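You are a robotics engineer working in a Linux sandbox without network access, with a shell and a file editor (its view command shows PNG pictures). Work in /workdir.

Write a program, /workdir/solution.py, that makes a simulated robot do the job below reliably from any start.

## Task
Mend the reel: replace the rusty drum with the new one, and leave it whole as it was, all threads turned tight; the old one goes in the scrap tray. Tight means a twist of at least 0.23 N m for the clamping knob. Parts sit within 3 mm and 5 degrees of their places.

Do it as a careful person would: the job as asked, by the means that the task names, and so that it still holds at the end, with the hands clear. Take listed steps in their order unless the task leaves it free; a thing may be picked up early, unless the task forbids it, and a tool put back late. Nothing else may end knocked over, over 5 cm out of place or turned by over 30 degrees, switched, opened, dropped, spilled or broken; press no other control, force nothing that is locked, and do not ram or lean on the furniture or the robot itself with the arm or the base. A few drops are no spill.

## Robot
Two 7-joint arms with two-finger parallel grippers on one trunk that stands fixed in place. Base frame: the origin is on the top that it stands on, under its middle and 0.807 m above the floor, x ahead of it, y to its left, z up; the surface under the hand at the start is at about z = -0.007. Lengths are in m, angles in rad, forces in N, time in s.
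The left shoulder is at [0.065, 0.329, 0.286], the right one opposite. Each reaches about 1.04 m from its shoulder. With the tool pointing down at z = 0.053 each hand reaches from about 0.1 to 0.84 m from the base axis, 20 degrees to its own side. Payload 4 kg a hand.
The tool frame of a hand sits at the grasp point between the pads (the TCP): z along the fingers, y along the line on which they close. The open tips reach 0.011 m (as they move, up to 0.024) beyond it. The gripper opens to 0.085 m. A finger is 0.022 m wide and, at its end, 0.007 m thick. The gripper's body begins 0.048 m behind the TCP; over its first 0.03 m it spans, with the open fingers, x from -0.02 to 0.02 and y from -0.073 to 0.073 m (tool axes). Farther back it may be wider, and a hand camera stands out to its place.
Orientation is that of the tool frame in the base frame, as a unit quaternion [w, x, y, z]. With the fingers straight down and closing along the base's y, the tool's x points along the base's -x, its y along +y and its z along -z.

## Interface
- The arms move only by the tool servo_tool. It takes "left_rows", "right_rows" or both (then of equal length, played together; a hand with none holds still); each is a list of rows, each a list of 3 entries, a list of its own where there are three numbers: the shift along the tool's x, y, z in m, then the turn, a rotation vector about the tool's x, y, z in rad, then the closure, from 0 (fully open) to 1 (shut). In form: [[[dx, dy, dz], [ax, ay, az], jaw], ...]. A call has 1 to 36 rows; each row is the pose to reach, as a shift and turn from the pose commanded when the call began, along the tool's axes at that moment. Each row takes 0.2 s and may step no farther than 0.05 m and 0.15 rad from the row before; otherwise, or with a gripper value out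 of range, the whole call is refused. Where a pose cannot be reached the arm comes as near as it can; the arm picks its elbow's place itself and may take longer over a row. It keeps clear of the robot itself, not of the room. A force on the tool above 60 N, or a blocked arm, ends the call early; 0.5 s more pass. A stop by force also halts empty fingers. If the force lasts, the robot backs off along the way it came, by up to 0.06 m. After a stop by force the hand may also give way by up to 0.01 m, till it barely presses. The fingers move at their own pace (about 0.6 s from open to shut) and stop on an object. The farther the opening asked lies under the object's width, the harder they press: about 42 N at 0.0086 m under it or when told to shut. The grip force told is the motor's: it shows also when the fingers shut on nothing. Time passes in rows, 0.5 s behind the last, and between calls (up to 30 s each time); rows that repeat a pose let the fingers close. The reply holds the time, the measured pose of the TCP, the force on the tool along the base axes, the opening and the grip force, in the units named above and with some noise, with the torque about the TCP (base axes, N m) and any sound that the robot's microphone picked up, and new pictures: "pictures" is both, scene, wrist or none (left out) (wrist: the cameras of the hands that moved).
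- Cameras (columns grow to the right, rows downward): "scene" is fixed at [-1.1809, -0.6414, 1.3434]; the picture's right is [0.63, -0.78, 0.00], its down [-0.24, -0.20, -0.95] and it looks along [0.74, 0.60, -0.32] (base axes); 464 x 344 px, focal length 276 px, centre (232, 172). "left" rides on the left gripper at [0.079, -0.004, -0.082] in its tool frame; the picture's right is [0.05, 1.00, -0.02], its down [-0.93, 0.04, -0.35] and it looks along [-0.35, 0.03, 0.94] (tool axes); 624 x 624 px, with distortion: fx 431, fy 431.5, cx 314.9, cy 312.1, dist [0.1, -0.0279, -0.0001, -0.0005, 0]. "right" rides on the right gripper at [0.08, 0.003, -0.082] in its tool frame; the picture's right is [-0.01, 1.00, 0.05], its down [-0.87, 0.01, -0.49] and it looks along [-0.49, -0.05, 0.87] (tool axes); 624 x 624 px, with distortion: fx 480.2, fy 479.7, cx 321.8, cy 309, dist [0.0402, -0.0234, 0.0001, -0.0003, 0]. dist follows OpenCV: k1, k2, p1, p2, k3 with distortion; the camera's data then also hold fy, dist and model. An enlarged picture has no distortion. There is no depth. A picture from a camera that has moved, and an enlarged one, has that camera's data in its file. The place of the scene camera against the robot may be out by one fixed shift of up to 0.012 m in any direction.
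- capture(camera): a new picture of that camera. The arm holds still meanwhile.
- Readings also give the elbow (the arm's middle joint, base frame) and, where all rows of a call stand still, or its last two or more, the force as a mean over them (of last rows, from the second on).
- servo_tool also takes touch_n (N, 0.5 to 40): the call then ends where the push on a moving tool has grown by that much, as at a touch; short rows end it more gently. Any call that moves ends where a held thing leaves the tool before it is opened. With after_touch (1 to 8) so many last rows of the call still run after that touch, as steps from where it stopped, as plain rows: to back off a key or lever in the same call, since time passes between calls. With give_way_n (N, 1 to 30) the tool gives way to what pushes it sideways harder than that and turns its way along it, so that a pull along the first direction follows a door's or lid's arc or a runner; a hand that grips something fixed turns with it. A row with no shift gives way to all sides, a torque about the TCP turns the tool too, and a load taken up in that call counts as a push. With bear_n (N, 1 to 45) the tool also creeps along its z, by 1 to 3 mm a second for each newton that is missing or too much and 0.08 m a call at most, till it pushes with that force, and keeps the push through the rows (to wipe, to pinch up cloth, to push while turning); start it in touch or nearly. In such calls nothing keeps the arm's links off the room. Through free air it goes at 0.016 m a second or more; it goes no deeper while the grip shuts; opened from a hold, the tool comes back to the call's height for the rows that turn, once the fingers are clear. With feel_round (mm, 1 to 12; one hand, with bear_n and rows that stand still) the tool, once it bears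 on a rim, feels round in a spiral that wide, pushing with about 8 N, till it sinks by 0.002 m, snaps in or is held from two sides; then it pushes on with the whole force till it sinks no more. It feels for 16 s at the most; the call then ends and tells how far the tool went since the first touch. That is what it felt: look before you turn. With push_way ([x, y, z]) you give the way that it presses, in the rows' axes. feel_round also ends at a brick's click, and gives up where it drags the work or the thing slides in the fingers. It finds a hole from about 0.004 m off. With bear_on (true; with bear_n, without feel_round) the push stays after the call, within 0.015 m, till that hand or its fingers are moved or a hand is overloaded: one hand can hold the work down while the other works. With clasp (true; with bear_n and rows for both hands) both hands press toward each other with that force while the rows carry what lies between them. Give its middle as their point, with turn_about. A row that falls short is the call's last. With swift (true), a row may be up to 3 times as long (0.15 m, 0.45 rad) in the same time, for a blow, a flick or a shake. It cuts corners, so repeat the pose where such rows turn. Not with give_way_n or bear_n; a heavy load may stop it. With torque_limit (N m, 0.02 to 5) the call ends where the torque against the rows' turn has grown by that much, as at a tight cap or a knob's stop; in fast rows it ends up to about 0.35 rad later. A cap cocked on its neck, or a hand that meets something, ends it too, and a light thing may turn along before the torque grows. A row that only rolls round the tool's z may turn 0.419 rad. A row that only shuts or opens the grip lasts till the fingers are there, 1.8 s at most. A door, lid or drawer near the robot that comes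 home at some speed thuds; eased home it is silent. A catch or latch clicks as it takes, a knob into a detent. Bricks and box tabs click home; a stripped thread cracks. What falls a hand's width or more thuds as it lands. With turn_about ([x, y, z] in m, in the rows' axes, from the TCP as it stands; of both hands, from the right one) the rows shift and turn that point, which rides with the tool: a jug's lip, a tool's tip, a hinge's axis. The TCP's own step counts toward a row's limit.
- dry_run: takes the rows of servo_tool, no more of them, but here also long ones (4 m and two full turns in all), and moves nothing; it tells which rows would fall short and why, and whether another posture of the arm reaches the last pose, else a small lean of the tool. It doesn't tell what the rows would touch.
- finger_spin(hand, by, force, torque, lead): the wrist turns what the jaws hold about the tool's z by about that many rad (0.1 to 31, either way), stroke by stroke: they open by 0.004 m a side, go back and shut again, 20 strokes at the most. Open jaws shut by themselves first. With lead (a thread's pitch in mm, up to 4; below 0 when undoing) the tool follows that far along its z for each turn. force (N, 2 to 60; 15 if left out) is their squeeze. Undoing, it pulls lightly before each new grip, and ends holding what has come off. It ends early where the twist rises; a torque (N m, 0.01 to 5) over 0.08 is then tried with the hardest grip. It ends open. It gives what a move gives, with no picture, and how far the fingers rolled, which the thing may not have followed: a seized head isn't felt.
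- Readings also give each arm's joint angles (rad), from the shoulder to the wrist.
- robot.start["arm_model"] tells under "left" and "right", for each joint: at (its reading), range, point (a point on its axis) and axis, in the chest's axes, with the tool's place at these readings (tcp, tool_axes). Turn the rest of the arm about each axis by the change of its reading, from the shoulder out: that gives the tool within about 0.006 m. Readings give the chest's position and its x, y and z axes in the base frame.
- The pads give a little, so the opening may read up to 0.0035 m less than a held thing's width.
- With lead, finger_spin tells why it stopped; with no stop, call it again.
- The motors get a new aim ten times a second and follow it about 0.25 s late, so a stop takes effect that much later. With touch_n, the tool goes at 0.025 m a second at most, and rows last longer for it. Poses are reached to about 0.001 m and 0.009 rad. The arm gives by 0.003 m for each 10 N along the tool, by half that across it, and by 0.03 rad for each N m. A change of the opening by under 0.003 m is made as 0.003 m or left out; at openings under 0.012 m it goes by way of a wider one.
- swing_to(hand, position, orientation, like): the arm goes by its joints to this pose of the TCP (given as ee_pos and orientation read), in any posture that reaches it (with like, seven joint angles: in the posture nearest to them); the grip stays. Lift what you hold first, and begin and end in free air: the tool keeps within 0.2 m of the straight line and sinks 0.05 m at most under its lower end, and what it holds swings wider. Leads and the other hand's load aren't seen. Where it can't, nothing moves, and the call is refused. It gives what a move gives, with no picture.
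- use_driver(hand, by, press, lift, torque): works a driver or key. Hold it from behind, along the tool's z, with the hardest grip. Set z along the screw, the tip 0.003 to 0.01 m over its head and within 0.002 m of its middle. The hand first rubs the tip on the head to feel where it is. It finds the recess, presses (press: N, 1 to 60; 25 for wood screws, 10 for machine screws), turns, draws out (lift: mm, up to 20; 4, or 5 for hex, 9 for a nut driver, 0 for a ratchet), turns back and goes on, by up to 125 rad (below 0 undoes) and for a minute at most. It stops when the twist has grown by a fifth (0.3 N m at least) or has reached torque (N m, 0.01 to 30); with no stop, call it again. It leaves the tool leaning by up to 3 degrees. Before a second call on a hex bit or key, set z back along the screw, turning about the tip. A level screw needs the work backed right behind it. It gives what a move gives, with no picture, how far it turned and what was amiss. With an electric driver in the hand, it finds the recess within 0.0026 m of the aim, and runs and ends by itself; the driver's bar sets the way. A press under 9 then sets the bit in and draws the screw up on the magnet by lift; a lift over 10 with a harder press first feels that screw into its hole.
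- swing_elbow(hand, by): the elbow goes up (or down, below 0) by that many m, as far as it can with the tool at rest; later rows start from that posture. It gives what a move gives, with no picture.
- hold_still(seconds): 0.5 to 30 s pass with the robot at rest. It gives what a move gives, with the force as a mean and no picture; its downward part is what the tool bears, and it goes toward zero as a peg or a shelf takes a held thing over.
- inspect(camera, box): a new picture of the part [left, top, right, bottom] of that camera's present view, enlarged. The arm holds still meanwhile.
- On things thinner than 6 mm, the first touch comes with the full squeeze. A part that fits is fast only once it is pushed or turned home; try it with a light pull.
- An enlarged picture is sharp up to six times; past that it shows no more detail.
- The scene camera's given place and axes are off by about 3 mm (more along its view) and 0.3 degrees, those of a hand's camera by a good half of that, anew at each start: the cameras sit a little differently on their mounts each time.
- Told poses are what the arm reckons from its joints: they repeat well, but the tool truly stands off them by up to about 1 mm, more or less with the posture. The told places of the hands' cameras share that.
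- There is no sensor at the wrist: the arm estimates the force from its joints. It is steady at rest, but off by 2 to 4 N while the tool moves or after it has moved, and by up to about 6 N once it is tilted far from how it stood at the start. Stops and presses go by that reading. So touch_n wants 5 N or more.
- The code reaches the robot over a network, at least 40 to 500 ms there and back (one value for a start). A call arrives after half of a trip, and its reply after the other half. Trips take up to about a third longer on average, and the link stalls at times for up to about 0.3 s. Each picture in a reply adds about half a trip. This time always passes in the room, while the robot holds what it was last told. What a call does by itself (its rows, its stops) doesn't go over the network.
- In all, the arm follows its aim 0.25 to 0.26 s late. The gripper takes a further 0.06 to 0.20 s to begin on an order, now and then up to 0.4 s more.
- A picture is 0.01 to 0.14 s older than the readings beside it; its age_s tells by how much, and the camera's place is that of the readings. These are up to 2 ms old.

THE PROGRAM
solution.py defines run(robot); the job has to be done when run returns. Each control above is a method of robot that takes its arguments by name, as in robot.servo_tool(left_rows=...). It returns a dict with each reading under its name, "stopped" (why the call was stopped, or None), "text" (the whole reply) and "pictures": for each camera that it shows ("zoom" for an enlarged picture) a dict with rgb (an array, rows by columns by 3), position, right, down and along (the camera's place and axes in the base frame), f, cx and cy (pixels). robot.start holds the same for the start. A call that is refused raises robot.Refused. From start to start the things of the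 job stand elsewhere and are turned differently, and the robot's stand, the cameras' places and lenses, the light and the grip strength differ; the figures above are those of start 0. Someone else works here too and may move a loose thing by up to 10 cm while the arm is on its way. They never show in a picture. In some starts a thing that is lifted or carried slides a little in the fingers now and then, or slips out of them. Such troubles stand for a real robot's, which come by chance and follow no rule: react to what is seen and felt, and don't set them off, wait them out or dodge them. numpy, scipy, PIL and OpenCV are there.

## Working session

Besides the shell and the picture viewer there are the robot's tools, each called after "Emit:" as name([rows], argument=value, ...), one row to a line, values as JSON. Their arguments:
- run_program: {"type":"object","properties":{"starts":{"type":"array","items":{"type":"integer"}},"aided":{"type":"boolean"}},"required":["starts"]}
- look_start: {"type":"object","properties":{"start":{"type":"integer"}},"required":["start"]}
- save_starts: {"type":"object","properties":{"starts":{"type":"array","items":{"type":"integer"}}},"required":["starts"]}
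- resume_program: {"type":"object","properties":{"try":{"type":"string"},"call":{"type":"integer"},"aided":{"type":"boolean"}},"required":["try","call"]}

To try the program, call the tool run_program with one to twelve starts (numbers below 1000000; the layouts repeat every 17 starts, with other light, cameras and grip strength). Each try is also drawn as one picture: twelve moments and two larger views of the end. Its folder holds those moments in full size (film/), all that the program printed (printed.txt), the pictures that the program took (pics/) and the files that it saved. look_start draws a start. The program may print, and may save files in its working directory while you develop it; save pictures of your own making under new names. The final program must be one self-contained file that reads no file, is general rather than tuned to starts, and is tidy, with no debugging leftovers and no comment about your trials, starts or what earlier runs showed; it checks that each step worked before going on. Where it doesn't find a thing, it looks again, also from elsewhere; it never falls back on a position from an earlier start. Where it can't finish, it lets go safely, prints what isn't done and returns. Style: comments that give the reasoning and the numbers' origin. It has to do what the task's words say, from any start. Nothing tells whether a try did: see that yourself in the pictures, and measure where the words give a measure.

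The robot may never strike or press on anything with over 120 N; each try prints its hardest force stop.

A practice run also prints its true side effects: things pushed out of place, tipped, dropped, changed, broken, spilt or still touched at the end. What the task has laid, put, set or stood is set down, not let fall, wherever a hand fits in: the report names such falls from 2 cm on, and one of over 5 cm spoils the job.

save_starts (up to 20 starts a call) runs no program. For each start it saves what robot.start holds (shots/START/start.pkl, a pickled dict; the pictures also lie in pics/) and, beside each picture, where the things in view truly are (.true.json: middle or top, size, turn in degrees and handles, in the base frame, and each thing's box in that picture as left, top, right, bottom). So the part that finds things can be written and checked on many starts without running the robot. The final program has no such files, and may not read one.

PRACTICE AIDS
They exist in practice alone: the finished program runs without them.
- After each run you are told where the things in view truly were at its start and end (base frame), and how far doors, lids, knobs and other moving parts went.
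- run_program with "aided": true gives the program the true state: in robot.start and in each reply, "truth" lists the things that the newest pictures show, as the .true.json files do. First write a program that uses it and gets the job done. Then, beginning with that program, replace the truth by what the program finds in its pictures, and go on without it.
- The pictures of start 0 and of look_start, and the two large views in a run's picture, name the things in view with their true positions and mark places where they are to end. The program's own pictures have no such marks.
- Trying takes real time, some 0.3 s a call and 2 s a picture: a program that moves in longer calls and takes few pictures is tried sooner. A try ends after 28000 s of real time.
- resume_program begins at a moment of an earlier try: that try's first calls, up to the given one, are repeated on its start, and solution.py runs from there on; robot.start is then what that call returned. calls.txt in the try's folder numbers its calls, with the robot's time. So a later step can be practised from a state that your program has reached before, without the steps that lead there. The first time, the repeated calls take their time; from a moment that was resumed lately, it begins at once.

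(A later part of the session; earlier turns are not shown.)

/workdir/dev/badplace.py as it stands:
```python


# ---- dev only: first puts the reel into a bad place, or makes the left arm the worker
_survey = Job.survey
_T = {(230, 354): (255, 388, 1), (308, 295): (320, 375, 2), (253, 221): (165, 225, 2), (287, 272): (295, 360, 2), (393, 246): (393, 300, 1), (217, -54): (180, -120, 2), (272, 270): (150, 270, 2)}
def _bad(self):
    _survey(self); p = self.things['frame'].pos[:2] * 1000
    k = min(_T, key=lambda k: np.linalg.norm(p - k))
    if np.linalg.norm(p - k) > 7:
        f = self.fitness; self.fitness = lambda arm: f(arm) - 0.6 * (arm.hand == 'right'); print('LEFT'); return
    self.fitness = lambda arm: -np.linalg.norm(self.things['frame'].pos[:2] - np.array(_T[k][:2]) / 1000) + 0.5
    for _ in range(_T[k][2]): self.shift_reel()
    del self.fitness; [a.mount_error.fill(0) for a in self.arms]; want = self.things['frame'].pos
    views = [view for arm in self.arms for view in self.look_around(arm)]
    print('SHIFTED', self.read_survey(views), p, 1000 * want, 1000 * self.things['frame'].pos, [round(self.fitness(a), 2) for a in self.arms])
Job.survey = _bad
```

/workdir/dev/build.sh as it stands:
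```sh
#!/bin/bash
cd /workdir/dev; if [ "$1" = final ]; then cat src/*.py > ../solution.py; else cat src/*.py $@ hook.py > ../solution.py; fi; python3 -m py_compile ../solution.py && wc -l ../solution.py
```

```bash
cd /workdir/dev && ./build.sh badplace.py && cat hook.py
```

```text
1772 ../solution.py


# ================= development hook (not part of the final program)
import pickle as _pickle, traceback as _tb
class _Log:
    def __init__(s, robot): s._r = robot; s.start = robot.start; s.Refused = robot.Refused; s.log = []; s.n = 0; s.truth = {}; s._t(robot.start)
    def _t(s, r):
        t = r.get('truth') or []
        for x in t: s.truth[x['name']] = x
    def __getattr__(s, name):
        def call(**kw):
            s.n += 1
            try: r = getattr(s._r, name)(**kw)
            except Exception as e:
                D('REFUSED', name, e); raise
            s._t(r)
            d = {k: v for k, v in r.items() if k != 'pictures'}; d['call'] = (s.n, name, kw)
            d['pictures'] = {c: {k: v for k, v in p.items() if k != 'rgb'} for c, p in (r.get('pictures') or {}).items()}
            s.log.append(d)
            ex = [l for l in r['text'].split('\n') if not l.startswith(('t:', 'left_', 'right_', 'chest', 'head', 'left joints', 'right joints', 'stops so', 'hardest press')) and "row's line" not in l and l.strip()]
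            if ex and not d['pictures']: (D if any(w in ex[0] for w in ('torque grew', 'left the tool', 'touch')) else print)(f'  [{s.n}]', ex)
            return r
        return call
_run = run
def run(robot):
    global LOG
    LOG = _Log(robot)
    try: _run(LOG)
    except Exception: print(_tb.format_exc())
    finally:
        _pickle.dump(LOG.log, open('log.pkl', 'wb')); print('calls', LOG.n, 'pictures', sum(len(d['pictures']) for d in LOG.log))

import time as _time
_dbg = open('dbg.txt', 'w')
np.set_printoptions(precision=1, suppress=True, linewidth=200)
def D(*a): print(f'[{LOG.n} t={LOG.log[-1].get("t", 0) if LOG.log else 0:.0f}]', *a, file=_dbg, flush=True)
_print = print
def print(*a, **k):
    _print(*a, **k)
    if 'file' not in k: D('PRINT', *a)
_TN = {'frame': 'reel frame', 'knob': 'clamping knob', 'plate': 'side plate', 'spool': 'strap spool', 'new drum': 'new drum', 'rusty drum': 'rusty drum', 'tray': 'scrap tray'}
def _err(name, b):
    t = {x['name']: x for x in LOG.log[-1].get('truth') or []}.get(_TN.get(name))
    if not t: return ''
    h = max(s[2] for s in b.shape.solids) / 2
    return f"TRUE err {1000 * (b.world(h * UP) - t['centre'])} tilt {t.get('tilt')}"
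def _wrap(cls, name, after):
    f = getattr(cls, name)
    def g(self, *a, **k):
        before = dict(getattr(self, 'things', {})); t0 = _time.process_time()
        r = f(self, *a, **k); after(self, before, r, _time.process_time() - t0, *a, **k); return r
    setattr(cls, name, g)
STATES = []
def _state(s): return dict(n=LOG.n, things={k: (v.pos.copy(), v.rot.copy(), v.scale) for k, v in s.things.items()}, top=s.top, scale=s.scale, mount=[a.mount_error.copy() for a in s.arms], tint=[a.bench_tint for a in s.arms], worker=s.worker and s.worker.hand)
def _refit(s, before, r, dt, name, views, *a, **k):
    b = s.things.get(name)
    if b is None or name not in before: return D('found', name, r, b and f'{b.match:.2f}')
    st = _state(s); st['before'] = {k: (v.pos, v.rot, v.scale) for k, v in before.items()}; st['name'] = name; STATES.append(st); _pickle.dump((STATES, s.taken), open('states.pkl', 'wb'))
    D('  fit', name, 'ok' if r else 'FAILED', f'{b.match:.2f} d', 1000 * (b.pos - before[name].pos), f'dyaw {np.degrees(wrap(b.yaw - before[name].yaw)):.1f} tilt {np.degrees(b.tilt):.1f} h {1000 * (b.pos[2] - s.top) / s.scale:.1f}', _err(name, b))
_wrap(Bench, 'refit', _refit); _wrap(Bench, 'search', _refit)
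_wrap(Bench, 'read_survey', lambda s, b, r, dt, *a: D('survey', r, f'{dt:.0f}s'))
_wrap(Handler, 'calibrate', lambda s, b, r, dt, arm: D('calibrated', arm.hand, *[1000 * a.mount_error for a in s.arms], f'top {1000 * s.top:.1f} scale {s.scale:.3f}'))
_wrap(Handler, 'plan', lambda s, b, r, dt, *a: D('PLAN', *a, f'{r.ease:.2f} {r.arm.hand} {r.heading:.2f} tilt {r.tilt} {dt:.0f}s'))
_wrap(Handler, 'pick', lambda s, b, r, dt, g: (setattr(s, 'lastname', g.name), D('picked', g.name, g.arm.width)))
_wrap(Handler, 'put', lambda s, b, r, dt, *a: D('put', s.lastname, *a, r, np.round(s.things[s.lastname].pos * 1000)))
_wrap(Arm, 'feel', lambda s, b, r, dt, pos, **k: r and D('  touch', 1000 * (s.pos - pos), s.force))
_wrap(Job, 'plan_turning', lambda s, b, r, dt: D('turning', [round(float(x), 2) for x in r[1]], f'{dt:.0f}s'))
_wrap(Job, 'press_frame', lambda s, b, r, dt, h, p, sw: D('hold', 1000 * (h.pos - s.press_pose(*p)[0]), h.force, f'sw {sw:.2f} elbow', 1000 * np.array(h.reply[h.hand + '_elbow']), 1000 * h.posture(h.pos, h.rot, sw)[1]))
_wrap(Handler, 'comes_off', lambda s, b, r, dt, a: D('  comes_off', r, a.force))
_wrap(Job, 'stroke', lambda s, b, r, dt, *a, **k: D('  stroke', s.worker.reply['stopped'] and 'STOP', f'{r - a[0]:.2f} tq {LOG.log[-1][s.worker.hand + "_ft_torque"][2] - LOG.log[-2][s.worker.hand + "_ft_torque"][2]:.2f} w {1000 * s.worker.width:.1f} over {1000 * s.knob_over():.1f}', s.worker.force, 1000 * (s.worker.pos - s.knob_pose(0)[0]), f'H {s.worker.reply[s.other(s.worker).hand + "_force"][2]}'))
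_wrap(Handler, 'drag', lambda s, b, r, dt, name: print('dragged', name, 1000 * (s.things[name].pos - b[name].pos)))
```

Emit:
run_program(starts=[98,99,101], aided=true)

```text
start 98: the program ran to its end; ended at 1006 s after 380 calls; force stops 0; side effects: none; picture: runs/040_start98/film.png
truly, at the start (base frame, m): reel frame middle [0.287, 0.272, 0.027], turned -135.0 degrees; new drum middle [0.267, -0.011, 0.008], turned 144.0 degrees; strap spool middle [0.287, 0.272, 0.028], turned -135.0 degrees; side plate middle [0.287, 0.272, 0.046], turned -135.0 degrees; punch lever middle [0.693, 0.637, 0.274], turned to -0.0 degrees (shut 0.0, open 60.0); reel parts board middle [0.276, -0.059, 0.001], turned -89.0 degrees; reel leaflet middle [0.61, 0.191, 0.26], turned -103.0 degrees; postage label printer print button middle [0.546, -0.184, 0.087], slid to -0.0 (shut 0.0, open 0.002); leaflet riser middle [0.592, 0.195, 0.06], turned -103.0 degrees; punch waste drawer middle [0.599, 0.646, 0.005], slid to 0.0 (shut 0.0, open 0.117); punch pins middle [0.703, 0.636, 0.068], slid to -0.0 (shut 0.0, open 0.015); heavy hole punch middle [0.635, 0.643, 0.044], turned -96.0 degrees; label roll lid middle [0.625, -0.165, 0.09], turned to -0.0 degrees (shut 0.0, open 100.0); postage label printer middle [0.579, -0.161, 0.039], turned -96.0 degrees; scrap tray middle [0.271, 0.496, 0.007], turned -91.0 degrees; postage label printer plug middle [0.724, -0.256, 0.162], turned -96.0 degrees
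truly, at the end (base frame, m): reel frame middle [0.327, 0.324, 0.027], turned -135.0 degrees; new drum middle [0.267, -0.011, 0.008], turned 144.0 degrees; strap spool middle [0.327, 0.324, 0.028], turned -135.0 degrees; side plate middle [0.124, 0.075, -0.006], turned 90.0 degrees; calculator minus key middle [0.183, -0.58, 0.01], slid to -0.0 (shut 0.0, open 0.002); calculator times key middle [0.212, -0.581, 0.013], slid to -0.0 (shut 0.0, open 0.002); calculator three key middle [0.184, -0.55, 0.01], slid to -0.0 (shut 0.0, open 0.002); calculator six key middle [0.213, -0.551, 0.013], slid to -0.0 (shut 0.0, open 0.002); calculator plus key middle [0.154, -0.58, 0.007], slid to -0.0 (shut 0.0, open 0.002); calculator divide key middle [0.241, -0.582, 0.016], slid to -0.0 (shut 0.0, open 0.002); calculator equals key middle [0.155, -0.55, 0.007], slid to -0.0 (shut 0.0, open 0.002); calculator nine key middle [0.242, -0.552, 0.016], slid to -0.0 (shut 0.0, open 0.002); calculator two key middle [0.185, -0.52, 0.01], slid to -0.0 (shut 0.0, open 0.002); calculator five key middle [0.214, -0.521, 0.013], slid to -0.0 (shut 0.0, open 0.002); calculator zero key middle [0.156, -0.52, 0.007], slid to -0.0 (shut 0.0, open 0.002); calculator eight key middle [0.243, -0.522, 0.016], slid to -0.0 (shut 0.0, open 0.002)
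truly, parts that move: punch lever turns from 0 (shut) to 60 (open) degrees: -0 at the start, -0 to -0 on the way, -0 at the end; postage label printer print button slides from 0 (shut) to 2 (open) mm: -0 at the start, -0 to -0 on the way, -0 at the end; punch waste drawer slides from 0 (shut) to 117 (open) mm: 0 at the start, 0 to 0 on the way, 0 at the end; punch pins slides from 0 (shut) to 15 (open) mm: -0 at the start, -0 to -0 on the way, -0 at the end; label roll lid turns from 0 (shut) to 100 (open) degrees: -0 at the start, -0 to -0 on the way, -0 at the end; top left bench drawer slides from 0 (shut) to 450 (open) mm: 0 at the start, 0 to 0 on the way, 0 at the end; postal scale tare button slides from 0 (shut) to 2 (open) mm: -0 at the start, -0 to -0 on the way, -0 at the end; calculator eight key slides from 0 (shut) to 2 (open) mm: -0 at the start, -0 to -0 on the way, -0 at the end
SHIFTED True [286.4 271.1] [327.6 321.8  -8.2] [328.2 321.1  -8.2] [np.float64(0.78), np.float64(0.35)]
the plate stopped 7 mm over its place; trying again
the plate stopped 7 mm over its place; trying again
the plate stopped 7 mm over its place; trying again
the plate stopped 7 mm over its place; trying again
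the plate stopped 9 mm over its place; trying again
the plate stopped 7 mm over its place; trying again
the plate stopped 7 mm over its place; trying again
the plate stopped 7 mm over its place; trying again
the plate stopped 7 mm over its place; trying again
the plate stopped 7 mm over its place; trying again
the plate stopped 8 mm over its place; trying again
the plate stopped 7 mm over its place; trying again
Giving up, as the plate could not be brought to the knob. Not done: take the side plate off; take the spool off; put the rusty drum in the scrap tray; put the new drum on; put the spool back; put the side plate back; put the knob back and tighten it.
calls 380 pictures 64

start 99: the program ran to its end; ended at 1186 s after 493 calls; force stops 0; side effects: none; picture: runs/040_start99/film.png
truly, at the start (base frame, m): reel frame middle [0.23, 0.354, 0.027], turned -80.0 degrees; strap spool middle [0.23, 0.354, 0.027], turned -80.0 degrees; side plate middle [0.23, 0.354, 0.046], turned -80.0 degrees; reel scrap top [0.285, 0.554, -0.005], turned -104.0 degrees; reel parts board middle [0.23, 0.031, 0.0], turned -58.0 degrees; postage label printer print button middle [0.529, -0.133, 0.085], slid to -0.0 (shut 0.0, open 0.002); reel leaflet middle [0.607, 0.253, 0.259], turned -90.0 degrees; punch lever middle [0.617, 0.697, 0.269], turned to -0.0 degrees (shut 0.0, open 60.0); label roll lid middle [0.606, -0.108, 0.088], turned to -0.0 degrees (shut 0.0, open 100.0); leaflet riser middle [0.588, 0.253, 0.058], turned -90.0 degrees; postage label printer middle [0.56, -0.107, 0.037], turned -92.0 degrees; scrap tray middle [0.285, 0.554, 0.005], turned -104.0 degrees; punch pins middle [0.628, 0.697, 0.065], slid to -0.0 (shut 0.0,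 open 0.015); punch waste drawer middle [0.524, 0.7, 0.003], slid to 0.0 (shut 0.0, open 0.116); heavy hole punch middle [0.56, 0.699, 0.041], turned -92.0 degrees
truly, at the end (base frame, m): reel frame middle [0.255, 0.329, 0.027], turned -83.0 degrees; strap spool middle [0.254, 0.329, 0.027], turned -85.0 degrees; side plate middle [0.255, 0.329, 0.046], turned -83.0 degrees; clamping knob middle [0.255, 0.329, 0.056], turned -153.0 degrees; reel scrap top [0.285, 0.554, -0.005], turned -104.0 degrees; calculator minus key middle [0.194, -0.553, 0.008], slid to -0.0 (shut 0.0, open 0.002); calculator times key middle [0.223, -0.552, 0.011], slid to -0.0 (shut 0.0, open 0.002); calculator plus key middle [0.165, -0.554, 0.005], slid to -0.0 (shut 0.0, open 0.002); calculator three key middle [0.193, -0.523, 0.008], slid to -0.0 (shut 0.0, open 0.002); calculator six key middle [0.222, -0.522, 0.011], slid to -0.0 (shut 0.0, open 0.002); calculator equals key middle [0.164, -0.524, 0.005], slid to -0.0 (shut 0.0, open 0.002); calculator divide key middle [0.252, -0.551, 0.014], slid to -0.0 (shut 0.0, open 0.002); calculator nine key middle [0.251, -0.521, 0.014], slid to -0.0 (shut 0.0, open 0.002); calculator two key middle [0.192, -0.493, 0.008], slid to -0.0 (shut 0.0, open 0.002); calculator five key middle [0.221, -0.492, 0.011], slid to -0.0 (shut 0.0, open 0.002); calculator zero key middle [0.163, -0.495, 0.005], slid to -0.0 (shut 0.0, open 0.002)
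truly, parts that move: postage label printer print button slides from 0 (shut) to 2 (open) mm: -0 at the start, -0 to -0 on the way, -0 at the end; punch lever turns from 0 (shut) to 60 (open) degrees: -0 at the start, -0 to -0 on the way, -0 at the end; label roll lid turns from 0 (shut) to 100 (open) degrees: -0 at the start, -0 to -0 on the way, -0 at the end; punch pins slides from 0 (shut) to 15 (open) mm: -0 at the start, -0 to -0 on the way, -0 at the end; punch waste drawer slides from 0 (shut) to 116 (open) mm: 0 at the start, 0 to 0 on the way, 0 at the end; calculator eight key slides from 0 (shut) to 2 (open) mm: -0 at the start, -0 to -0 on the way, -0 at the end; calculator nine key slides from 0 (shut) to 2 (open) mm: -0 at the start, -0 to -0 on the way, -0 at the end; postal scale tare button slides from 0 (shut) to 2 (open) mm: -0 at the start, -0 to -0 on the way, -0 at the end
SHIFTED True [233.1 355.9] [263.9 375.4 -13.8] [265.8 377.1 -17.8] [np.float64(-1.55), np.float64(-0.84)]
the part slipped out of the fingers; trying again
The reel is mended.
calls 493 pictures 70

start 101: the program ran to its end; ended at 1165 s after 507 calls; force stops 0; side effects: none; picture: runs/040_start101/film.png
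truly, at the start (base frame, m): reel frame middle [0.253, 0.221, 0.026], turned -92.0 degrees; new drum middle [0.315, 0.038, 0.008], turned 115.0 degrees; strap spool middle [0.253, 0.221, 0.027], turned -92.0 degrees; side plate middle [0.253, 0.221, 0.045], turned -92.0 degrees; reel scrap top [0.272, 0.441, -0.004], turned -97.0 degrees; punch lever middle [0.633, 0.639, 0.261], turned to -0.0 degrees (shut 0.0, open 60.0); reel leaflet middle [0.569, 0.171, 0.26], turned -96.0 degrees; punch waste drawer middle [0.544, 0.645, 0.004], slid to 0.0 (shut 0.0, open 0.112); punch pins middle [0.643, 0.639, 0.064], slid to -0.0 (shut 0.0, open 0.014); heavy hole punch middle [0.578, 0.643, 0.041], turned -94.0 degrees; scrap tray middle [0.272, 0.441, 0.006], turned -97.0 degrees; leaflet riser middle [0.55, 0.173, 0.06], turned -96.0 degrees; postage label printer print button middle [0.52, -0.188, 0.088], slid to -0.0 (shut 0.0, open 0.002); reel parts board middle [0.299, -0.035, 0.001], turned -96.0 degrees; label roll lid middle [0.6, -0.165, 0.092], turned to -0.0 degrees (shut 0.0, open 100.0); postage label printer middle [0.553, -0.162, 0.04], turned -94.0 degrees
truly, at the end (base frame, m): reel frame middle [0.19, 0.191, 0.026], turned -94.0 degrees; strap spool middle [0.19, 0.191, 0.027], turned -86.0 degrees; side plate middle [0.19, 0.191, 0.045], turned -94.0 degrees; clamping knob middle [0.19, 0.191, 0.054], turned -46.0 degrees; rusty drum middle [0.269, 0.439, 0.004], turned -97.0 degrees; reel scrap top [0.272, 0.441, -0.004], turned -97.0 degrees; calculator six key middle [0.202, -0.567, 0.013], slid to -0.0 (shut 0.0, open 0.002); calculator three key middle [0.173, -0.567, 0.01], slid to -0.0 (shut 0.0, open 0.002); calculator times key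 middle [0.202, -0.597, 0.013], slid to -0.0 (shut 0.0, open 0.002); calculator five key middle [0.202, -0.537, 0.013], slid to -0.0 (shut 0.0, open 0.002); calculator nine key middle [0.231, -0.567, 0.016], slid to -0.0 (shut 0.0, open 0.002); calculator minus key middle [0.173, -0.597, 0.01], slid to -0.0 (shut 0.0, open 0.002); calculator two key middle [0.173, -0.537, 0.01], slid to -0.0 (shut 0.0, open 0.002); calculator divide key middle [0.231, -0.597, 0.016], slid to -0.0 (shut 0.0, open 0.002); calculator eight key middle [0.231, -0.537, 0.016], slid to -0.0 (shut 0.0, open 0.002); calculator equals key middle [0.144, -0.567, 0.007], slid to -0.0 (shut 0.0, open 0.002)
truly, parts that move: punch lever turns from 0 (shut) to 60 (open) degrees: -0 at the start, -0 to -0 on the way, -0 at the end; punch waste drawer slides from 0 (shut) to 112 (open) mm: 0 at the start, 0 to 0 on the way, 0 at the end; punch pins slides from 0 (shut) to 14 (open) mm: -0 at the start, -0 to -0 on the way, -0 at the end; postage label printer print button slides from 0 (shut) to 2 (open) mm: -0 at the start, -0 to -0 on the way, -0 at the end; label roll lid turns from 0 (shut) to 100 (open) degrees: -0 at the start, -0 to -0 on the way, -0 at the end; postal scale tare button slides from 0 (shut) to 2 (open) mm: -0 at the start, -0 to -0 on the way, -0 at the end; calculator seven key slides from 0 (shut) to 2 (open) mm: -0 at the start, -0 to -0 on the way, -0 at the end; calculator eight key slides from 0 (shut) to 2 (open) mm: -0 at the start, -0 to -0 on the way, -0 at the end
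SHIFTED True [254.6 219.8] [170.4 223.9 -11.6] [173.6 221.6 -14.8] [np.float64(-3.65), np.float64(-0.36)]
the spool stopped 7 mm over its place; trying again
The reel is mended.
calls 507 pictures 77
```

```bash
cd /workdir/runs/040_start98 && grep -v stroke dbg.txt | head -90 | cut -c1-190
```

```text
[26 t=70] found new drum True 0.80
[26 t=70] survey True 31s
[31 t=116]   fit knob ok 0.85 d [-0.   0.   0.6] dyaw 19.7 tilt 0.0 h 55.4 TRUE err [ 1.5 -0.5  2. ] tilt 0
[33 t=120]   fit frame ok 0.94 d [0.  0.1 0. ] dyaw -0.0 tilt 0.0 h 0.0 TRUE err [ 1.5 -0.4  1.2] tilt 0
[33 t=120]   fit knob ok 0.90 d [0.1 0.  0.1] dyaw -0.2 tilt 0.0 h 55.5 TRUE err [ 1.6 -0.4  2.2] tilt 0
[47 t=156]   fit knob ok 0.77 d [-0.1  0.1 -0.4] dyaw 0.0 tilt 0.0 h 55.2 TRUE err [ 1.   0.6 -1.6] tilt 0
[52 t=177]   fit frame ok 0.94 d [0.  0.1 0. ] dyaw -0.2 tilt 0.0 h 0.0 TRUE err [ 1.   0.5 -2. ] tilt 0
[52 t=177]   fit knob ok 0.82 d [ 0.1 -0.1  0.6] dyaw 0.7 tilt 0.0 h 55.8 TRUE err [ 1.1  0.6 -1. ] tilt 0
[82 t=248] found new drum True 0.82
[82 t=248] survey True 24s
[82 t=248] PRINT SHIFTED True [286.4 271.1] [327.6 321.8  -8.2] [328.2 321.1  -8.2] [np.float64(0.78), np.float64(0.35)]
[88 t=284]   fit knob ok 0.86 d [ 0.2 -0.2  0.8] dyaw 19.4 tilt 0.0 h 55.6 TRUE err [-0.7 -1.3 -1.8] tilt 0
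[93 t=298]   fit knob ok 0.71 d [-0.   0.2 -0.3] dyaw 0.4 tilt 0.0 h 55.3 TRUE err [-0.2  1.4 -1.8] tilt 0
[93 t=298]   fit knob ok 0.80 d [-0.  -0.   0.1] dyaw -0.2 tilt 0.0 h 55.4 TRUE err [-0.5  0.1 -2.3] tilt 0
[96 t=306]   touch [ 0.1 -0.1 13.7] [-1.1  0.7  0.7]
[97 t=308]   touch [ 0.4 -0.1 13.7] [-0.5  0.7  0.4]
[98 t=310] calibrated left [-1.5 -1.4 -1.7 -1.9  5.3  0.2] [0. 0. 0. 0. 0. 0.] top -7.7 scale 0.986
[98 t=310] PLAN knob bench 3.69 left 5.50 tilt 0 0s
[100 t=319] turning [-0.07, -0.35, 0.35, 0.9, 1.95] 17s
[109 t=356]   fit frame ok 0.72 d [ 0.4 -0.2  0. ] dyaw -0.1 tilt 0.0 h 0.0 TRUE err [-0.2 -0.2 -1.3] tilt 0
[112 t=366] hold [ 1.8  5.6 -2.5] [ 1.2 -5.7 25. ] sw -0.22 elbow [248.8 -22.  501. ] [248.8 -22.1 501.6]
[115 t=373]   fit frame ok 0.58 d [0.5 6.2 0. ] dyaw 0.3 tilt 0.0 h 0.0 TRUE err [-0.7  0.1 -1.3] tilt 0
[115 t=373]   fit knob ok 0.89 d [ 0.1  0.  -0.4] dyaw -0.1 tilt 0.0 h 55.0 TRUE err [-0.5  0.1 -1. ] tilt 0
[203 t=586]   fit frame ok 0.71 d [0.1 1.  0. ] dyaw -0.2 tilt 0.0 h 0.0 TRUE err [-0.6  0.1 -1.3] tilt 0
[203 t=586]   fit knob ok 0.87 d [-0.2 -0.3 -0.1] dyaw 0.9 tilt 0.0 h 62.9 TRUE err [-0.5  0.7 -1.2] tilt 0
[219 t=626]   fit frame ok 0.83 d [-2.4 -5.2  0. ] dyaw -0.2 tilt 0.0 h 0.0 TRUE err [-1.  -0.1 -1.3] tilt 0
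[219 t=626]   fit knob ok 0.91 d [-0.  0. -0.] dyaw -0.4 tilt 0.0 h 62.9 TRUE err [-0.9 -0.4 -1.2] tilt 0
[223 t=632]   comes_off True [-0.1 -0.1 -1.8]
[224 t=634] picked knob 0.0296
[227 t=641]   fit knob ok 0.86 d [ 0.2 -0.2  0. ] dyaw -0.0 tilt 0.2 h 103.7 TRUE err [-1.  1. -1.] tilt 0
[232 t=653]   touch [-0.5 -0.2  7.5] [-0.3  1.9 -0.5]
[233 t=654]   fit knob ok 0.79 d [ 0.2 -0.1  0. ] dyaw -0.0 tilt 0.2 h -0.5 TRUE err [-0.1  0.6 -0.7] tilt 0
[236 t=660]   fit knob ok 0.86 d [0.2 0.3 0. ] dyaw -0.5 tilt 0.2 h -0.5 TRUE err [-0.9  0.9 -0.7] tilt 0
[236 t=660] put knob bench True [364. 180.  -8.]
[236 t=660] PLAN plate knob 1.68 left 0.00 tilt 0 0s
[239 t=668]   fit frame ok 0.85 d [0.3 0.3 0. ] dyaw 0.0 tilt 0.0 h 0.0 TRUE err [-0.6  0.2 -1.3] tilt 0
[239 t=668]   fit plate ok 0.79 d [-0.  -0.5 -0.5] dyaw 0.1 tilt 0.0 h 51.5 TRUE err [-0.7 -0.3 -1.5] tilt 0
[243 t=675]   comes_off True [ 0.2  1.  -2.9]
[244 t=677] picked plate 0.0472
[247 t=684]   fit plate ok 0.84 d [-0.1  0.1  0.5] dyaw -0.2 tilt 0.5 h 116.9 TRUE err [ 0.1  0.9 -0.9] tilt 0
[253 t=696]   touch [ 0.5 -0.6 15.4] [ 0.4 -0.3  0. ]
[254 t=697]   fit plate ok 0.72 d [ 0.  -0.3  0. ] dyaw 0.0 tilt 0.3 h 7.5 TRUE err [-0.4  0.2 -0.8] tilt 0
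[254 t=697] PRINT the plate stopped 7 mm over its place; trying again
[258 t=709]   fit plate ok 0.84 d [-0.1 -0.   0. ] dyaw -0.0 tilt 0.3 h 117.3 TRUE err [-0.3  0.1 -0.5] tilt 0
[264 t=721]   touch [-0.4 -0.1 15.4] [0.3 0.2 0.2]
[265 t=722]   fit plate ok 0.72 d [0.1 0.2 0. ] dyaw -0.0 tilt 0.4 h 7.5 TRUE err [-0.2 -0.9 -0.8] tilt 0
[265 t=722] PRINT the plate stopped 7 mm over its place; trying again
[268 t=729]   fit plate ok 0.81 d [-0.3  0.1  0. ] dyaw 0.0 tilt 0.4 h 118.1 TRUE err [-0.2  0.1 -0.8] tilt 1
[274 t=742]   touch [-0.6 -0.3 15.3] [-1.3  0.5  0. ]
[275 t=743]   fit plate ok 0.71 d [0.3 0.  0. ] dyaw 0.0 tilt 0.1 h 7.4 TRUE err [-0.3 -0.3 -0.9] tilt 0
[275 t=743] PRINT the plate stopped 7 mm over its place; trying again
[280 t=761]   fit plate ok 0.73 d [0.1 0.2 0. ] dyaw 0.0 tilt 0.2 h 117.4 TRUE err [-0.6  0.2 -1.4] tilt 0
[286 t=773]   touch [-0.1 -0.  15. ] [0.  0.5 0.1]
[287 t=774]   fit plate ok 0.70 d [ 0.2 -0.   0. ] dyaw -0.0 tilt 0.0 h 7.1 TRUE err [ 0.2 -0.1 -1.2] tilt 0
[287 t=774] PRINT the plate stopped 7 mm over its place; trying again
[290 t=782]   fit plate ok 0.80 d [-0.1 -0.   0. ] dyaw 0.1 tilt 0.1 h 116.4 TRUE err [-0.4  0.1 -0.4] tilt 0
[295 t=792]   touch [ 0.  -0.1 16.5] [ 0.1  0.  -0.2]
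[296 t=794]   fit plate ok 0.62 d [ 0.  -0.1  0. ] dyaw -0.2 tilt 0.1 h 16.8 TRUE err [ 0.1  0.1 -0.7] tilt 0
[296 t=794] PRINT the plate stopped 9 mm over its place; trying again
[301 t=813]   fit plate ok 0.72 d [ 0.  -0.1  0. ] dyaw 0.3 tilt 0.1 h 116.9 TRUE err [-1.1 -0.7 -0.9] tilt 1
[306 t=824]   touch [-0.3 -0.1 15.2] [-2.1  0.8  0. ]
[307 t=825]   fit plate ok 0.67 d [0.2 0.  0. ] dyaw 0.2 tilt 0.3 h 7.3 TRUE err [-0.  -0.1 -1. ] tilt 1
[307 t=825] PRINT the plate stopped 7 mm over its place; trying again
[310 t=835]   fit plate ok 0.75 d [-0.1  0.3  0. ] dyaw -0.4 tilt 0.1 h 116.8 TRUE err [-0.5 -0.3 -1. ] tilt 0
[316 t=848]   touch [ 0.4  0.3 15.3] [ 0.4  0.1 -0.1]
[317 t=848]   fit plate ok 0.70 d [-0.  -0.1  0. ] dyaw 0.1 tilt 0.1 h 7.4 TRUE err [ 0.3 -0.8 -0.9] tilt 0
[317 t=848] PRINT the plate stopped 7 mm over its place; trying again
[320 t=858]   fit plate ok 0.73 d [0.2 0.5 0. ] dyaw 0.3 tilt 0.1 h 118.2 TRUE err [-0.5 -0.5 -0.7] tilt 0
[326 t=870]   touch [-0.4  0.3 15.3] [-1.   0.4 -1. ]
[327 t=871]   fit plate ok 0.66 d [-0.  -0.8  0. ] dyaw -0.2 tilt 0.2 h 7.4 TRUE err [-0.4 -0.6 -0.9] tilt 0
[327 t=871] PRINT the plate stopped 7 mm over its place; trying again
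[331 t=883]   fit plate ok 0.81 d [ 0.7 -0.2  0. ] dyaw 0.1 tilt 0.1 h 117.3 TRUE err [-0.4 -0.5 -1.5] tilt 0
[337 t=895]   touch [-0.7 -0.1 15.3] [-1.2 -1.5 -0.8]
[338 t=896]   fit plate ok 0.71 d [-0.1  0.4  0. ] dyaw -0.0 tilt 0.1 h 7.4 TRUE err [ 0.2 -0.7 -0.9] tilt 0
[338 t=896] PRINT the plate stopped 7 mm over its place; trying again
[342 t=907]   fit plate ok 0.72 d [0.4 0.  0. ] dyaw -0.1 tilt 0.2 h 116.7 TRUE err [ 0.1 -0.  -1.1] tilt 0
[345 t=917]   touch [ 0.2 -0.1 15.2] [-1.3  0.4 -0.4]
[346 t=918]   fit plate ok 0.72 d [ 0.2 -0.2  0. ] dyaw 0.1 tilt 0.2 h 7.3 TRUE err [-0.5 -0.2 -1. ] tilt 0
[346 t=918] PRINT the plate stopped 7 mm over its place; trying again
[351 t=936]   fit plate ok 0.74 d [ 0.1 -0.3  0. ] dyaw -0.1 tilt 0.1 h 117.0 TRUE err [-0.8 -0.4 -0.8] tilt 0
[357 t=948]   touch [-0.1 -0.1 15.5] [-0.5  0.4  0. ]
[358 t=949]   fit plate ok 0.71 d [-0.  -0.2  0. ] dyaw 0.1 tilt 0.1 h 7.6 TRUE err [-1.1 -0.3 -0.7] tilt 0
[358 t=949] PRINT the plate stopped 8 mm over its place; trying again
[361 t=957]   fit plate ok 0.75 d [0.2 0.4 0. ] dyaw 0.1 tilt 0.2 h 117.0 TRUE err [-0.8  0.2 -0.8] tilt 0
[364 t=966]   touch [ 0.   0.2 15.3] [-0.1  1.  -0.4]
[365 t=967]   fit plate ok 0.69 d [-0.4 -0.1  0. ] dyaw -0.2 tilt 0.0 h 7.4 TRUE err [-0.4  0.1 -0.9] tilt 0
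[365 t=967] PRINT the plate stopped 7 mm over its place; trying again
[368 t=976]   fit plate ok 0.70 d [0.3 0.3 0. ] dyaw 0.0 tilt 0.0 h 115.8 TRUE err [-0.3  0.6 -1. ] tilt 0
[374 t=989]   touch [-0.7 -0.4 15.6] [-1.2  0.4  0.3]
[375 t=990]   fit plate ok 0.69 d [0.5 0.1 0. ] dyaw 0.0 tilt 0.2 h 7.7 TRUE err [-0.2  0.7 -0.6] tilt 0
```

View /workdir/runs/040_start98/film.png

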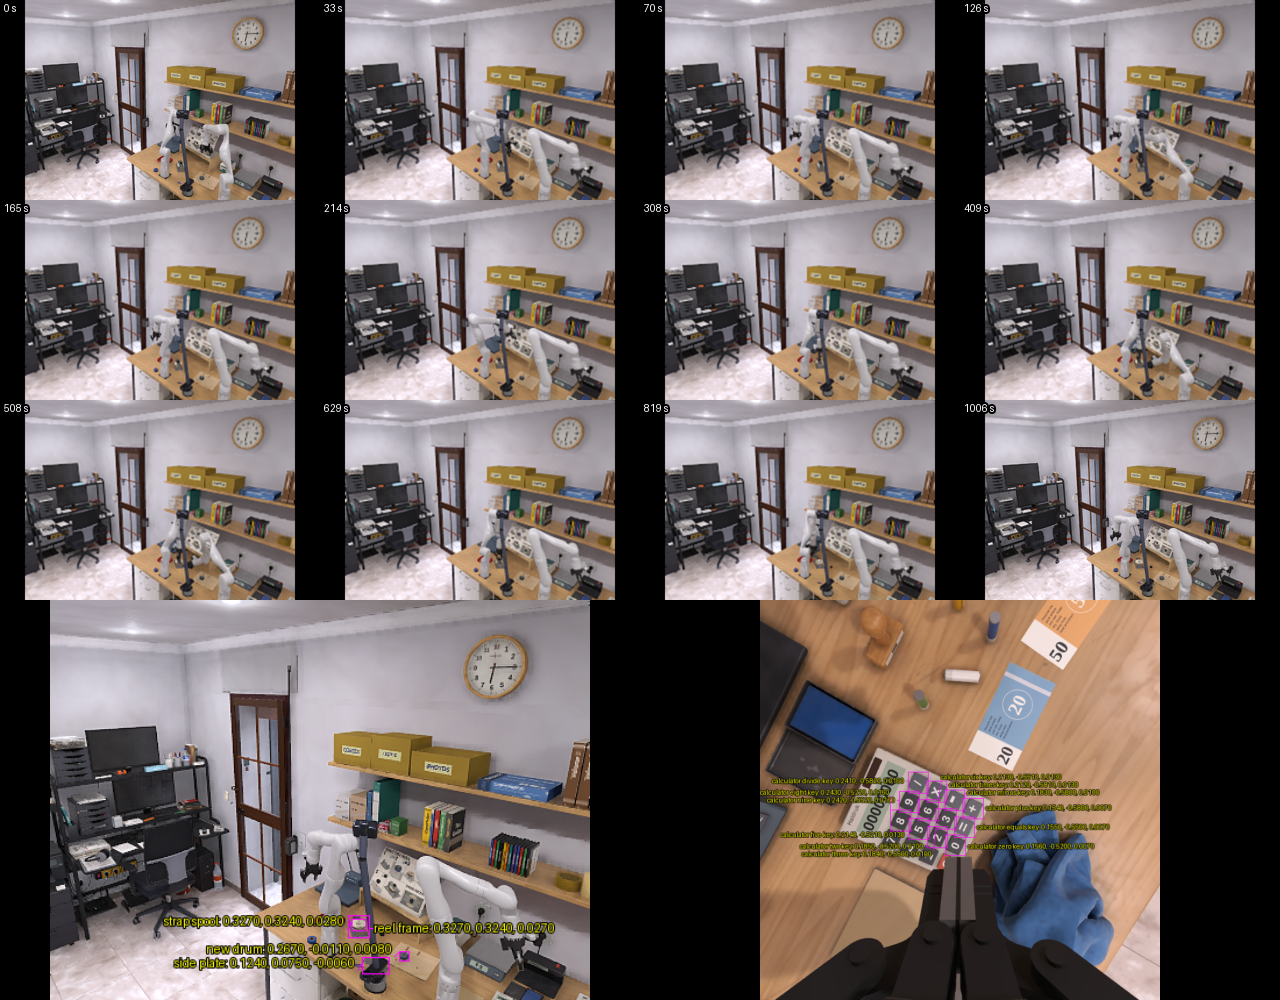

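```bash
cd /workdir/dev && sed -n 1,119p src/e_bench.py; sed -n 200,297p src/e_bench.py; sed -n 120,154p src/c_shapes.py
```

```text
# ---------------------------------------------------------------- what stands where

# How a part is gripped: across what width, with the fingertips how high over its foot, best and at
# most, and from how many sides; and how high its foot is on the frame.
Kind = collections.namedtuple("Kind", "shape width tips highest sides seat")
ROUND = 24
# The knob's foot is at most about this high on the frame where it rests on the start of its thread.
THREAD_START = 0.063
PARTS = {"knob": Kind(KNOB, 0.03, 0.004, 0.01, 8, 0.0548),
         "plate": Kind(PLATE, 0.0472, -0.007, 0.0015, 2, 0.052),
         "spool": Kind(SPOOL, 0.0286, 0.0228, 0.026, ROUND, 0.019),
         "rusty drum": Kind(DRUM, 0.0516, 0.0025, 0.007, ROUND, BASE_TOP),
         "new drum": Kind(DRUM, 0.0516, 0.0025, 0.007, ROUND, BASE_TOP)}
# The open jaws are this much wider than the part that they come for.
JAW_ROOM = 0.014
# From this height over the bench a hand's camera sees all of the reel, and a held part clears the axle.
HOVER = 0.13
# Right fits bear out half of the edges or more, chance fits on clutter about a third at most.
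SEEN = 0.42


class Bench:
    """What is known of the things on the bench, how to find them, and where a hand has room."""

    def __init__(self, robot):
        self.arms = [Arm(robot, "left"), Arm(robot, "right")]
        self.things = {}
        self.top, self.scale = -0.005, 1.0
        self.grid = level_grid((0.06, -0.7), (0.56, 0.72))
        self.taken = np.zeros(self.grid.shape[:2], bool)

    def bodies(self, *but):
        return [body for name, body in self.things.items() if name not in but]

    def screens(self, *but):
        """The things that can hide a part; the tray is hollow and the riser is out of the way."""
        return self.bodies("tray", "riser", *but)

    def at_height(self, pos, height):
        return np.r_[pos[:2], self.top + height]

    def seat(self, name, height=None):
        """A part as it sits on the frame."""
        frame, kind = self.things["frame"], PARTS[name]
        return Body(kind.shape, frame.world((height or kind.seat) * UP), frame.rot, self.scale)

    def on_axle(self, name):
        x, y, z = self.things["frame"].local(self.things[name].pos)
        return np.hypot(x, y) < 0.003 and z < AXLE_TOP - 0.002

    def stack(self):
        return [name for name in PARTS if name in self.things and self.on_axle(name)]

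    def reel(self):
        return joined(*(self.things[name] for name in ["frame", *self.stack()]))

    def note(self, name, body):
        """Remember where a thing is; the frame takes along what is on its axle."""
        for part in self.stack() if name == "frame" else ():
            self.things[part] = self.things[part].carried(self.things[name], body)
        self.things[name] = body

    # ---- finding

    def read_survey(self, views):
        """Find everything in pictures from high up; tell whether all of it was there."""
        strip = (self.grid[..., 0] < 0.36) & (np.abs(self.grid[..., 1]) < 0.55)
        for arm in self.arms:
            seen = [view.from_above(self.grid, self.top) for view in views if view.arm is arm]
            arm.bench_tint = np.median(np.concatenate([tints[shown & strip] for tints, shown in seen]), 0)
        self.things = {"frame": Body(FRAME, np.zeros(3), np.eye(3), self.scale)}
        self.things.update({name: self.seat(name) for name in ("rusty drum", "spool", "plate", "knob")})
        reel = best_match(body for scale in (0.95, 0.98, 1.01, 1.04, 1.07) for body in candidates(
            self.reel().shape, views, self.grid, self.top, scale, [0.003, 0.003, 0.005, 0, 0, 0.03, 0.02]))
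        if reel.match < SEEN:
            return False
        self.set_frame(reel)
        foreign = tint_field(views, self.grid, self.top, not_wood) >= 0
        self.taken = cv2.morphologyEx(foreign.astype(np.uint8), cv2.MORPH_OPEN, np.ones((5, 5))) > 0
        self.find_riser(views)
        return self.find_tray(views) and self.search("new drum", views) and self.find_board(views)

    def set_frame(self, frame):
        """Take a closer measurement of the frame, and with it of the bench's height and the parts' size."""
        stack, growth = self.stack(), frame.scale / self.scale
        self.top, self.scale = frame.pos[2], frame.scale
        self.note("frame", Body(FRAME, frame.pos, frame.rot, frame.scale))
        for name, body in self.things.items():
            if name in stack:
                body.pos, body.scale = frame.pos + growth * (body.pos - frame.pos), self.scale
            elif name == "new drum":
                body.pos, body.rot, body.scale = self.at_height(body.pos, BOARD_TOP), np.eye(3), self.scale
            elif name not in PARTS:
                body.pos[2] = self.top

    def find_riser(self, views):
        """The row of tall things at the back, by the foot of the leaflet: paper behind wood.

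        The leaflet is 0.42 m wide and stands 0.135 m up, 0.035 m behind its riser's front.
        """
        patch = level_grid((-0.025, -0.21), (0.026, 0.21)).reshape(-1, 3)
        back = level_grid((0.33, -0.55), (0.64, 0.55))
        paper = tint_field(views, back, self.top + 0.135, lambda tints: not_wood(tints) & (tints[..., 0] > -0.3))
        _, place, yaw = best_places(paper, back, patch, np.sign(patch[:, 0]), np.radians(range(-20, 21, 2)))[0]
        steps = Shape([(oblong(0.4, 2, 0.165), 0, 0.137), (oblong(0.4, 2, 0.2), 0, 0.2),
                       (oblong(0.4, 2, 0.24), 0, 0.4)], spacing=1)
        self.things["riser"] = Body(steps, self.at_height(place, 0), turn(yaw * UP))

    def find_tray(self, views, share=0.55):
        """The tray is the one red patch of its size; at least this share of it has to be in view."""
        patch = level_grid((-0.075, -0.065), (0.076, 0.066)).reshape(-1, 3)
        field = tint_field(views, self.grid, self.top + 0.02, red, self.screens())
        score, place, yaw = best_places(field, self.grid, patch, 1, np.radians(range(0, 180, 6)))[0]
        if score > share:
            self.things["tray"] = Body(TRAY, self.at_height(place, 0), turn(yaw * UP))
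        return score > share

    # ---- room for the hands

    def ease(self, arm, pos, rot, opening, but=(), swivel=0.0):
        """How easy a pose is: under 0 it is out of reach or hits something, at 1 there is room to spare."""
        ease = min(1, arm.reach(pos, rot, swivel))
        if ease < 0:
            return ease
        hand, links = arm.cloud(pos, rot, opening, swivel)
        # Only the fingers have to come close to things; the rest keeps 5 mm more away.
        spare = np.where((hand - pos) @ rot[:, 2] < -0.025, 0.005, 0)
        # The wall shelves begin 0.52 m up, at least 0.375 m ahead and at most 0.11 m before the leaflet.
        shelf_edge = [max(0.375, self.things["riser"].pos[0] - 0.11), 0.52]
        gaps = [(hand[:, 2] - self.top + 0.01 - 4 * spare).min(), FEET.distance(hand).min() - 0.012,
                FEET.distance(links[:18]).min() - LINK_RADIUS - 0.012,
                (np.linalg.norm(np.maximum(shelf_edge - links[:, ::2], 0), axis=1).min() - LINK_RADIUS) / 3]
        for body in self.bodies(*but):
            gaps += [(body.distance(hand) - spare).min(), body.distance(links).min() - LINK_RADIUS]
        return min(ease, min(gaps) / 0.008)

    def open_for(self, name):
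        return PARTS[name].width * self.scale + JAW_ROOM

    def grip_pose(self, name, body, heading, tilt):
        """The tool's pose for a grip on a part; heading and tilt count in the part's own axes."""
        kind = PARTS[name]
        rot = body.rot @ facing(heading, tilt)
        # The pads meet the part's axis 6 mm from their ends; tilted, their lower corners dip.
        middle = body.world((kind.tips + 0.006) * UP) + 0.011 * abs(rot[2, 0]) * UP
        return middle - (tip_reach(kind.width * self.scale) - 0.006) * rot[:, 2], rot

    def grip_ease(self, arm, name, pos, rot):
        """The ease of a grip, and of the place above it that the hand comes from."""
        opening, but = self.open_for(name), (name, "board")
        # A steep lean with the camera on top takes up the wrist's roll; there the elbow may help.
        swivel = max((-0.45, 0.45), key=lambda way: arm.reach(pos, rot, way)) if rot[2, 0] > 0.7 else 0.0
        # The fingertips end just over whatever the part lies on, so they are tried a little higher.
        ease = self.ease(arm, pos + 0.005 * UP, rot, opening, but, swivel)
        if ease < 0:
            return ease
        over = self.at_height(pos, HOVER)
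        if steep(rot):
            # Such a hand has to lean along the lane, and its wrist must not straighten on the way down.
            flex = min(abs(arm.posture(place, rot)[0][5]) for place in (pos, over))
            ease = min(ease, (0.62 - abs(rot[0, 2])) / 0.1, (flex - 0.3) / 0.2)
        return min(ease, arm.reach(pos, rot, swivel), self.ease(arm, over, rot, opening, but, swivel))

    def grips(self, arm, name, body, tilt):
        """(ease, heading) of the grips on a part with this tilt, the best first; less roll breaks ties."""
        rated = []
        for heading in np.arange(PARTS[name].sides) * 2 * np.pi / PARTS[name].sides:
            pose = self.grip_pose(name, body, heading, tilt)
            ease = self.grip_ease(arm, name, *pose)
            rated.append((ease * (1 - 0.02 * abs(arm.posture(*pose)[0][6])), heading))
        return sorted(rated, reverse=True)

    def free_spot(self, name, users, lie):
        """A part, tipped by lie, where it can rest on the bench or the board for each (arm, tilt) of users; or None."""
        frame, board = self.things["frame"].pos, self.things["board"]
        cells = (self.grid + self.top * UP).reshape(-1, 3)
        gaps = [abs(board.distance(cells - UP))] + [body.distance(cells) for body in (FEET, *self.bodies(name, "board"))]
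        room = np.minimum(cv2.distanceTransform((~self.taken).astype(np.uint8), cv2.DIST_L2, 5) * CELL,
                          np.min(gaps, 0).reshape(self.taken.shape))
        # The knob is to carry the plate, which is hard to pick off a bare top, so it needs the plate's room.
        long = name == "plate" or name == "knob" and not lie and self.on_axle("plate") and self.on_axle("rusty drum")
        circles = [(-0.05, 0.034), (0, 0.04), (0.05, 0.034)] if long else [(0, 0.048 if name == "spool" else 0.04)]
        spots = self.grid[::4, ::4].reshape(-1, 3)
        if any(abs(tilt) > 0.6 for _, tilt in users):
            # Beyond the board stand desk things of unknown height, which a steeply leaning hand might meet.
            spots = spots[(spots - board.pos) @ (frame - board.pos) > 0]
        # Best is near the reel, but out of the way of a hand on it, and away from the robot's feet.
        merit = np.minimum(spots[:, 0] - 0.14, 0) / 0.1 - abs(np.linalg.norm(spots - frame, axis=1) - 0.15) / 0.6
        for arm, tilt in users:
            out = np.linalg.norm((spots - arm.shoulder)[:, :2], axis=1)
            inside = np.minimum(out - 0.25, 0.71 - out) + 0.15 * abs(tilt)
            merit += np.where(inside > 0, np.minimum(inside / 0.06, 0.5), -np.inf)
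        yaws = np.radians(np.arange(0, 180, 15)) if long else [0.0]
        margins = np.array([np.min([self.cell_of(room, spots + along * level(yaw)) - radius
                                    for along, radius in circles], 0) for yaw in yaws])
        merits = np.where(margins > 0.002, merit + np.minimum(margins / 0.025, 1), -np.inf)
        best = (0, None)
        for count in range(400):
            way, spot = np.unravel_index(merits.argmax(), merits.shape)
            if merits[way, spot] == -np.inf or best[0] > (0.5 if count < 25 else 0.1):
                break
            merits[:, np.linalg.norm(spots - spots[spot], axis=1) < 0.02] = -np.inf
            place = self.at_height(spots[spot], BOARD_TOP * (board.distance(spots[[spot]] - UP)[0] < 0))
            stand = Body(PARTS[name].shape, place, turn(yaws[way] * UP), self.scale)
            for body in toppled(stand, lie) if lie else [stand]:
                uses = [(arm, name, body, tilt) for arm, tilt in users]
                if long and name == "knob":
                    uses.append((users[0][0], "plate", body.shifted(KNOB_TOP * UP), 0))
                if all(self.grips(*use)[0][0] > best[0] for use in uses):
                    best = (min(self.grips(*use)[0][0] for use in uses), body)
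        return best[1]

    def cell_of(self, field, places):
        cells = np.rint((places - self.grid[0, 0])[:, :2] / CELL).astype(int)
        return field[tuple(np.clip(cells, 0, np.array(field.shape) - 1).T)]
def hand_shape(opening):
    """The gripper in tool axes: pads, the links behind them, the housing, and last the camera."""
    tip, half = tip_reach(opening), opening / 2
    solids = []
    for side in (1, -1):
        solids += [(oblong(0.023, 0.009, y=side * (half + 0.004)), tip - 0.02, tip),
                   (oblong(0.023, 0.016, y=side * (half + 0.0075)), tip - 0.042, tip - 0.02),
                   (oblong(0.038, 0.03, y=side * (half + 0.015)), -0.08, tip - 0.042)]
    solids += [(oblong(0.04, min(0.13, 0.095 + opening)), -0.1, tip - 0.062), (oblong(0.022, 0.126), -0.1, tip - 0.078),
               (oblong(0.076, 0.086), -0.2, -0.07), (oblong(0.07, 0.05, x=0.07), -0.125, -0.072)]
    return Shape(solids, spacing=0.012)


# The parts, measured by fitting these models to close pictures of a reel with a 162 mm frame.
# All parts of a reel are larger or smaller by one factor, which is measured on the spot.
BASE_TOP, POST_TOP, AXLE_TOP, POST_X = 0.0035, 0.0518, 0.0694, 0.06125
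KNOB_TOP, BOARD_TOP = 0.0172, 0.0075
FRAME = Shape(
    [(oblong(0.162, 0.0983), 0, BASE_TOP), (ring(0.00375), BASE_TOP, 0.0677)]
    + [(oblong(0.007, 0.0456, x), BASE_TOP, POST_TOP) for x in (-POST_X, POST_X)]
    + [(ring(0.0029, x), POST_TOP, 0.0547) for x in (-POST_X, POST_X)],
    [(ring(0.0028), AXLE_TOP)] + [(ring(0.0027, x, y), BASE_TOP) for x, y in oblong(0.1473, 0.0805)])
DRUM = Shape([(ring(0.0258), 0, 0.0155)], [(ring(0.0226), 0.0155), (ring(0.0043), 0.0155)])
SPOOL = Shape([(ring(0.045), 0.0191, 0.021), (ring(0.042), 0.0019, 0.0191), (ring(0.045), 0, 0.0019),
               (ring(0.0143), 0.021, 0.0325)], [(ring(0.0043), 0.0325)])
PLATE = Shape([(oblong(0.141, 0.0472), 0, 0.003)],
              [(ring(0.0047), 0.003), (ring(0.0036, -POST_X), 0.003), (ring(0.0036, POST_X), 0.003)])
KNOB = Shape([(ring(0.015, sides=8), 0.0057, KNOB_TOP), (ring(0.008), 0, 0.0057)],
             [(ring(0.0041), KNOB_TOP), (ring(0.0041), 0)], 0.001)
BOARD = Shape([(oblong(0.238, 0.2), 0, 0.0075)], spacing=0.004)
TRAY = Shape([(oblong(0.15, 0.13), 0, 0.003)] + [(oblong(0.006, 0.13, x=x), 0, 0.03) for x in (-0.072, 0.072)]
             + [(oblong(0.15, 0.006, y=y), 0, 0.03) for y in (-0.062, 0.062)], spacing=1)
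# The arms' feet and the mast between them.
FEET = Body(Shape([(ring(0.055, 0.06, y, 12), -0.1, 0.35) for y in (-0.33, 0.33)]
                  + [(ring(0.065, sides=12), -0.1, 1.0)], spacing=1), np.zeros(3), np.eye(3))
```

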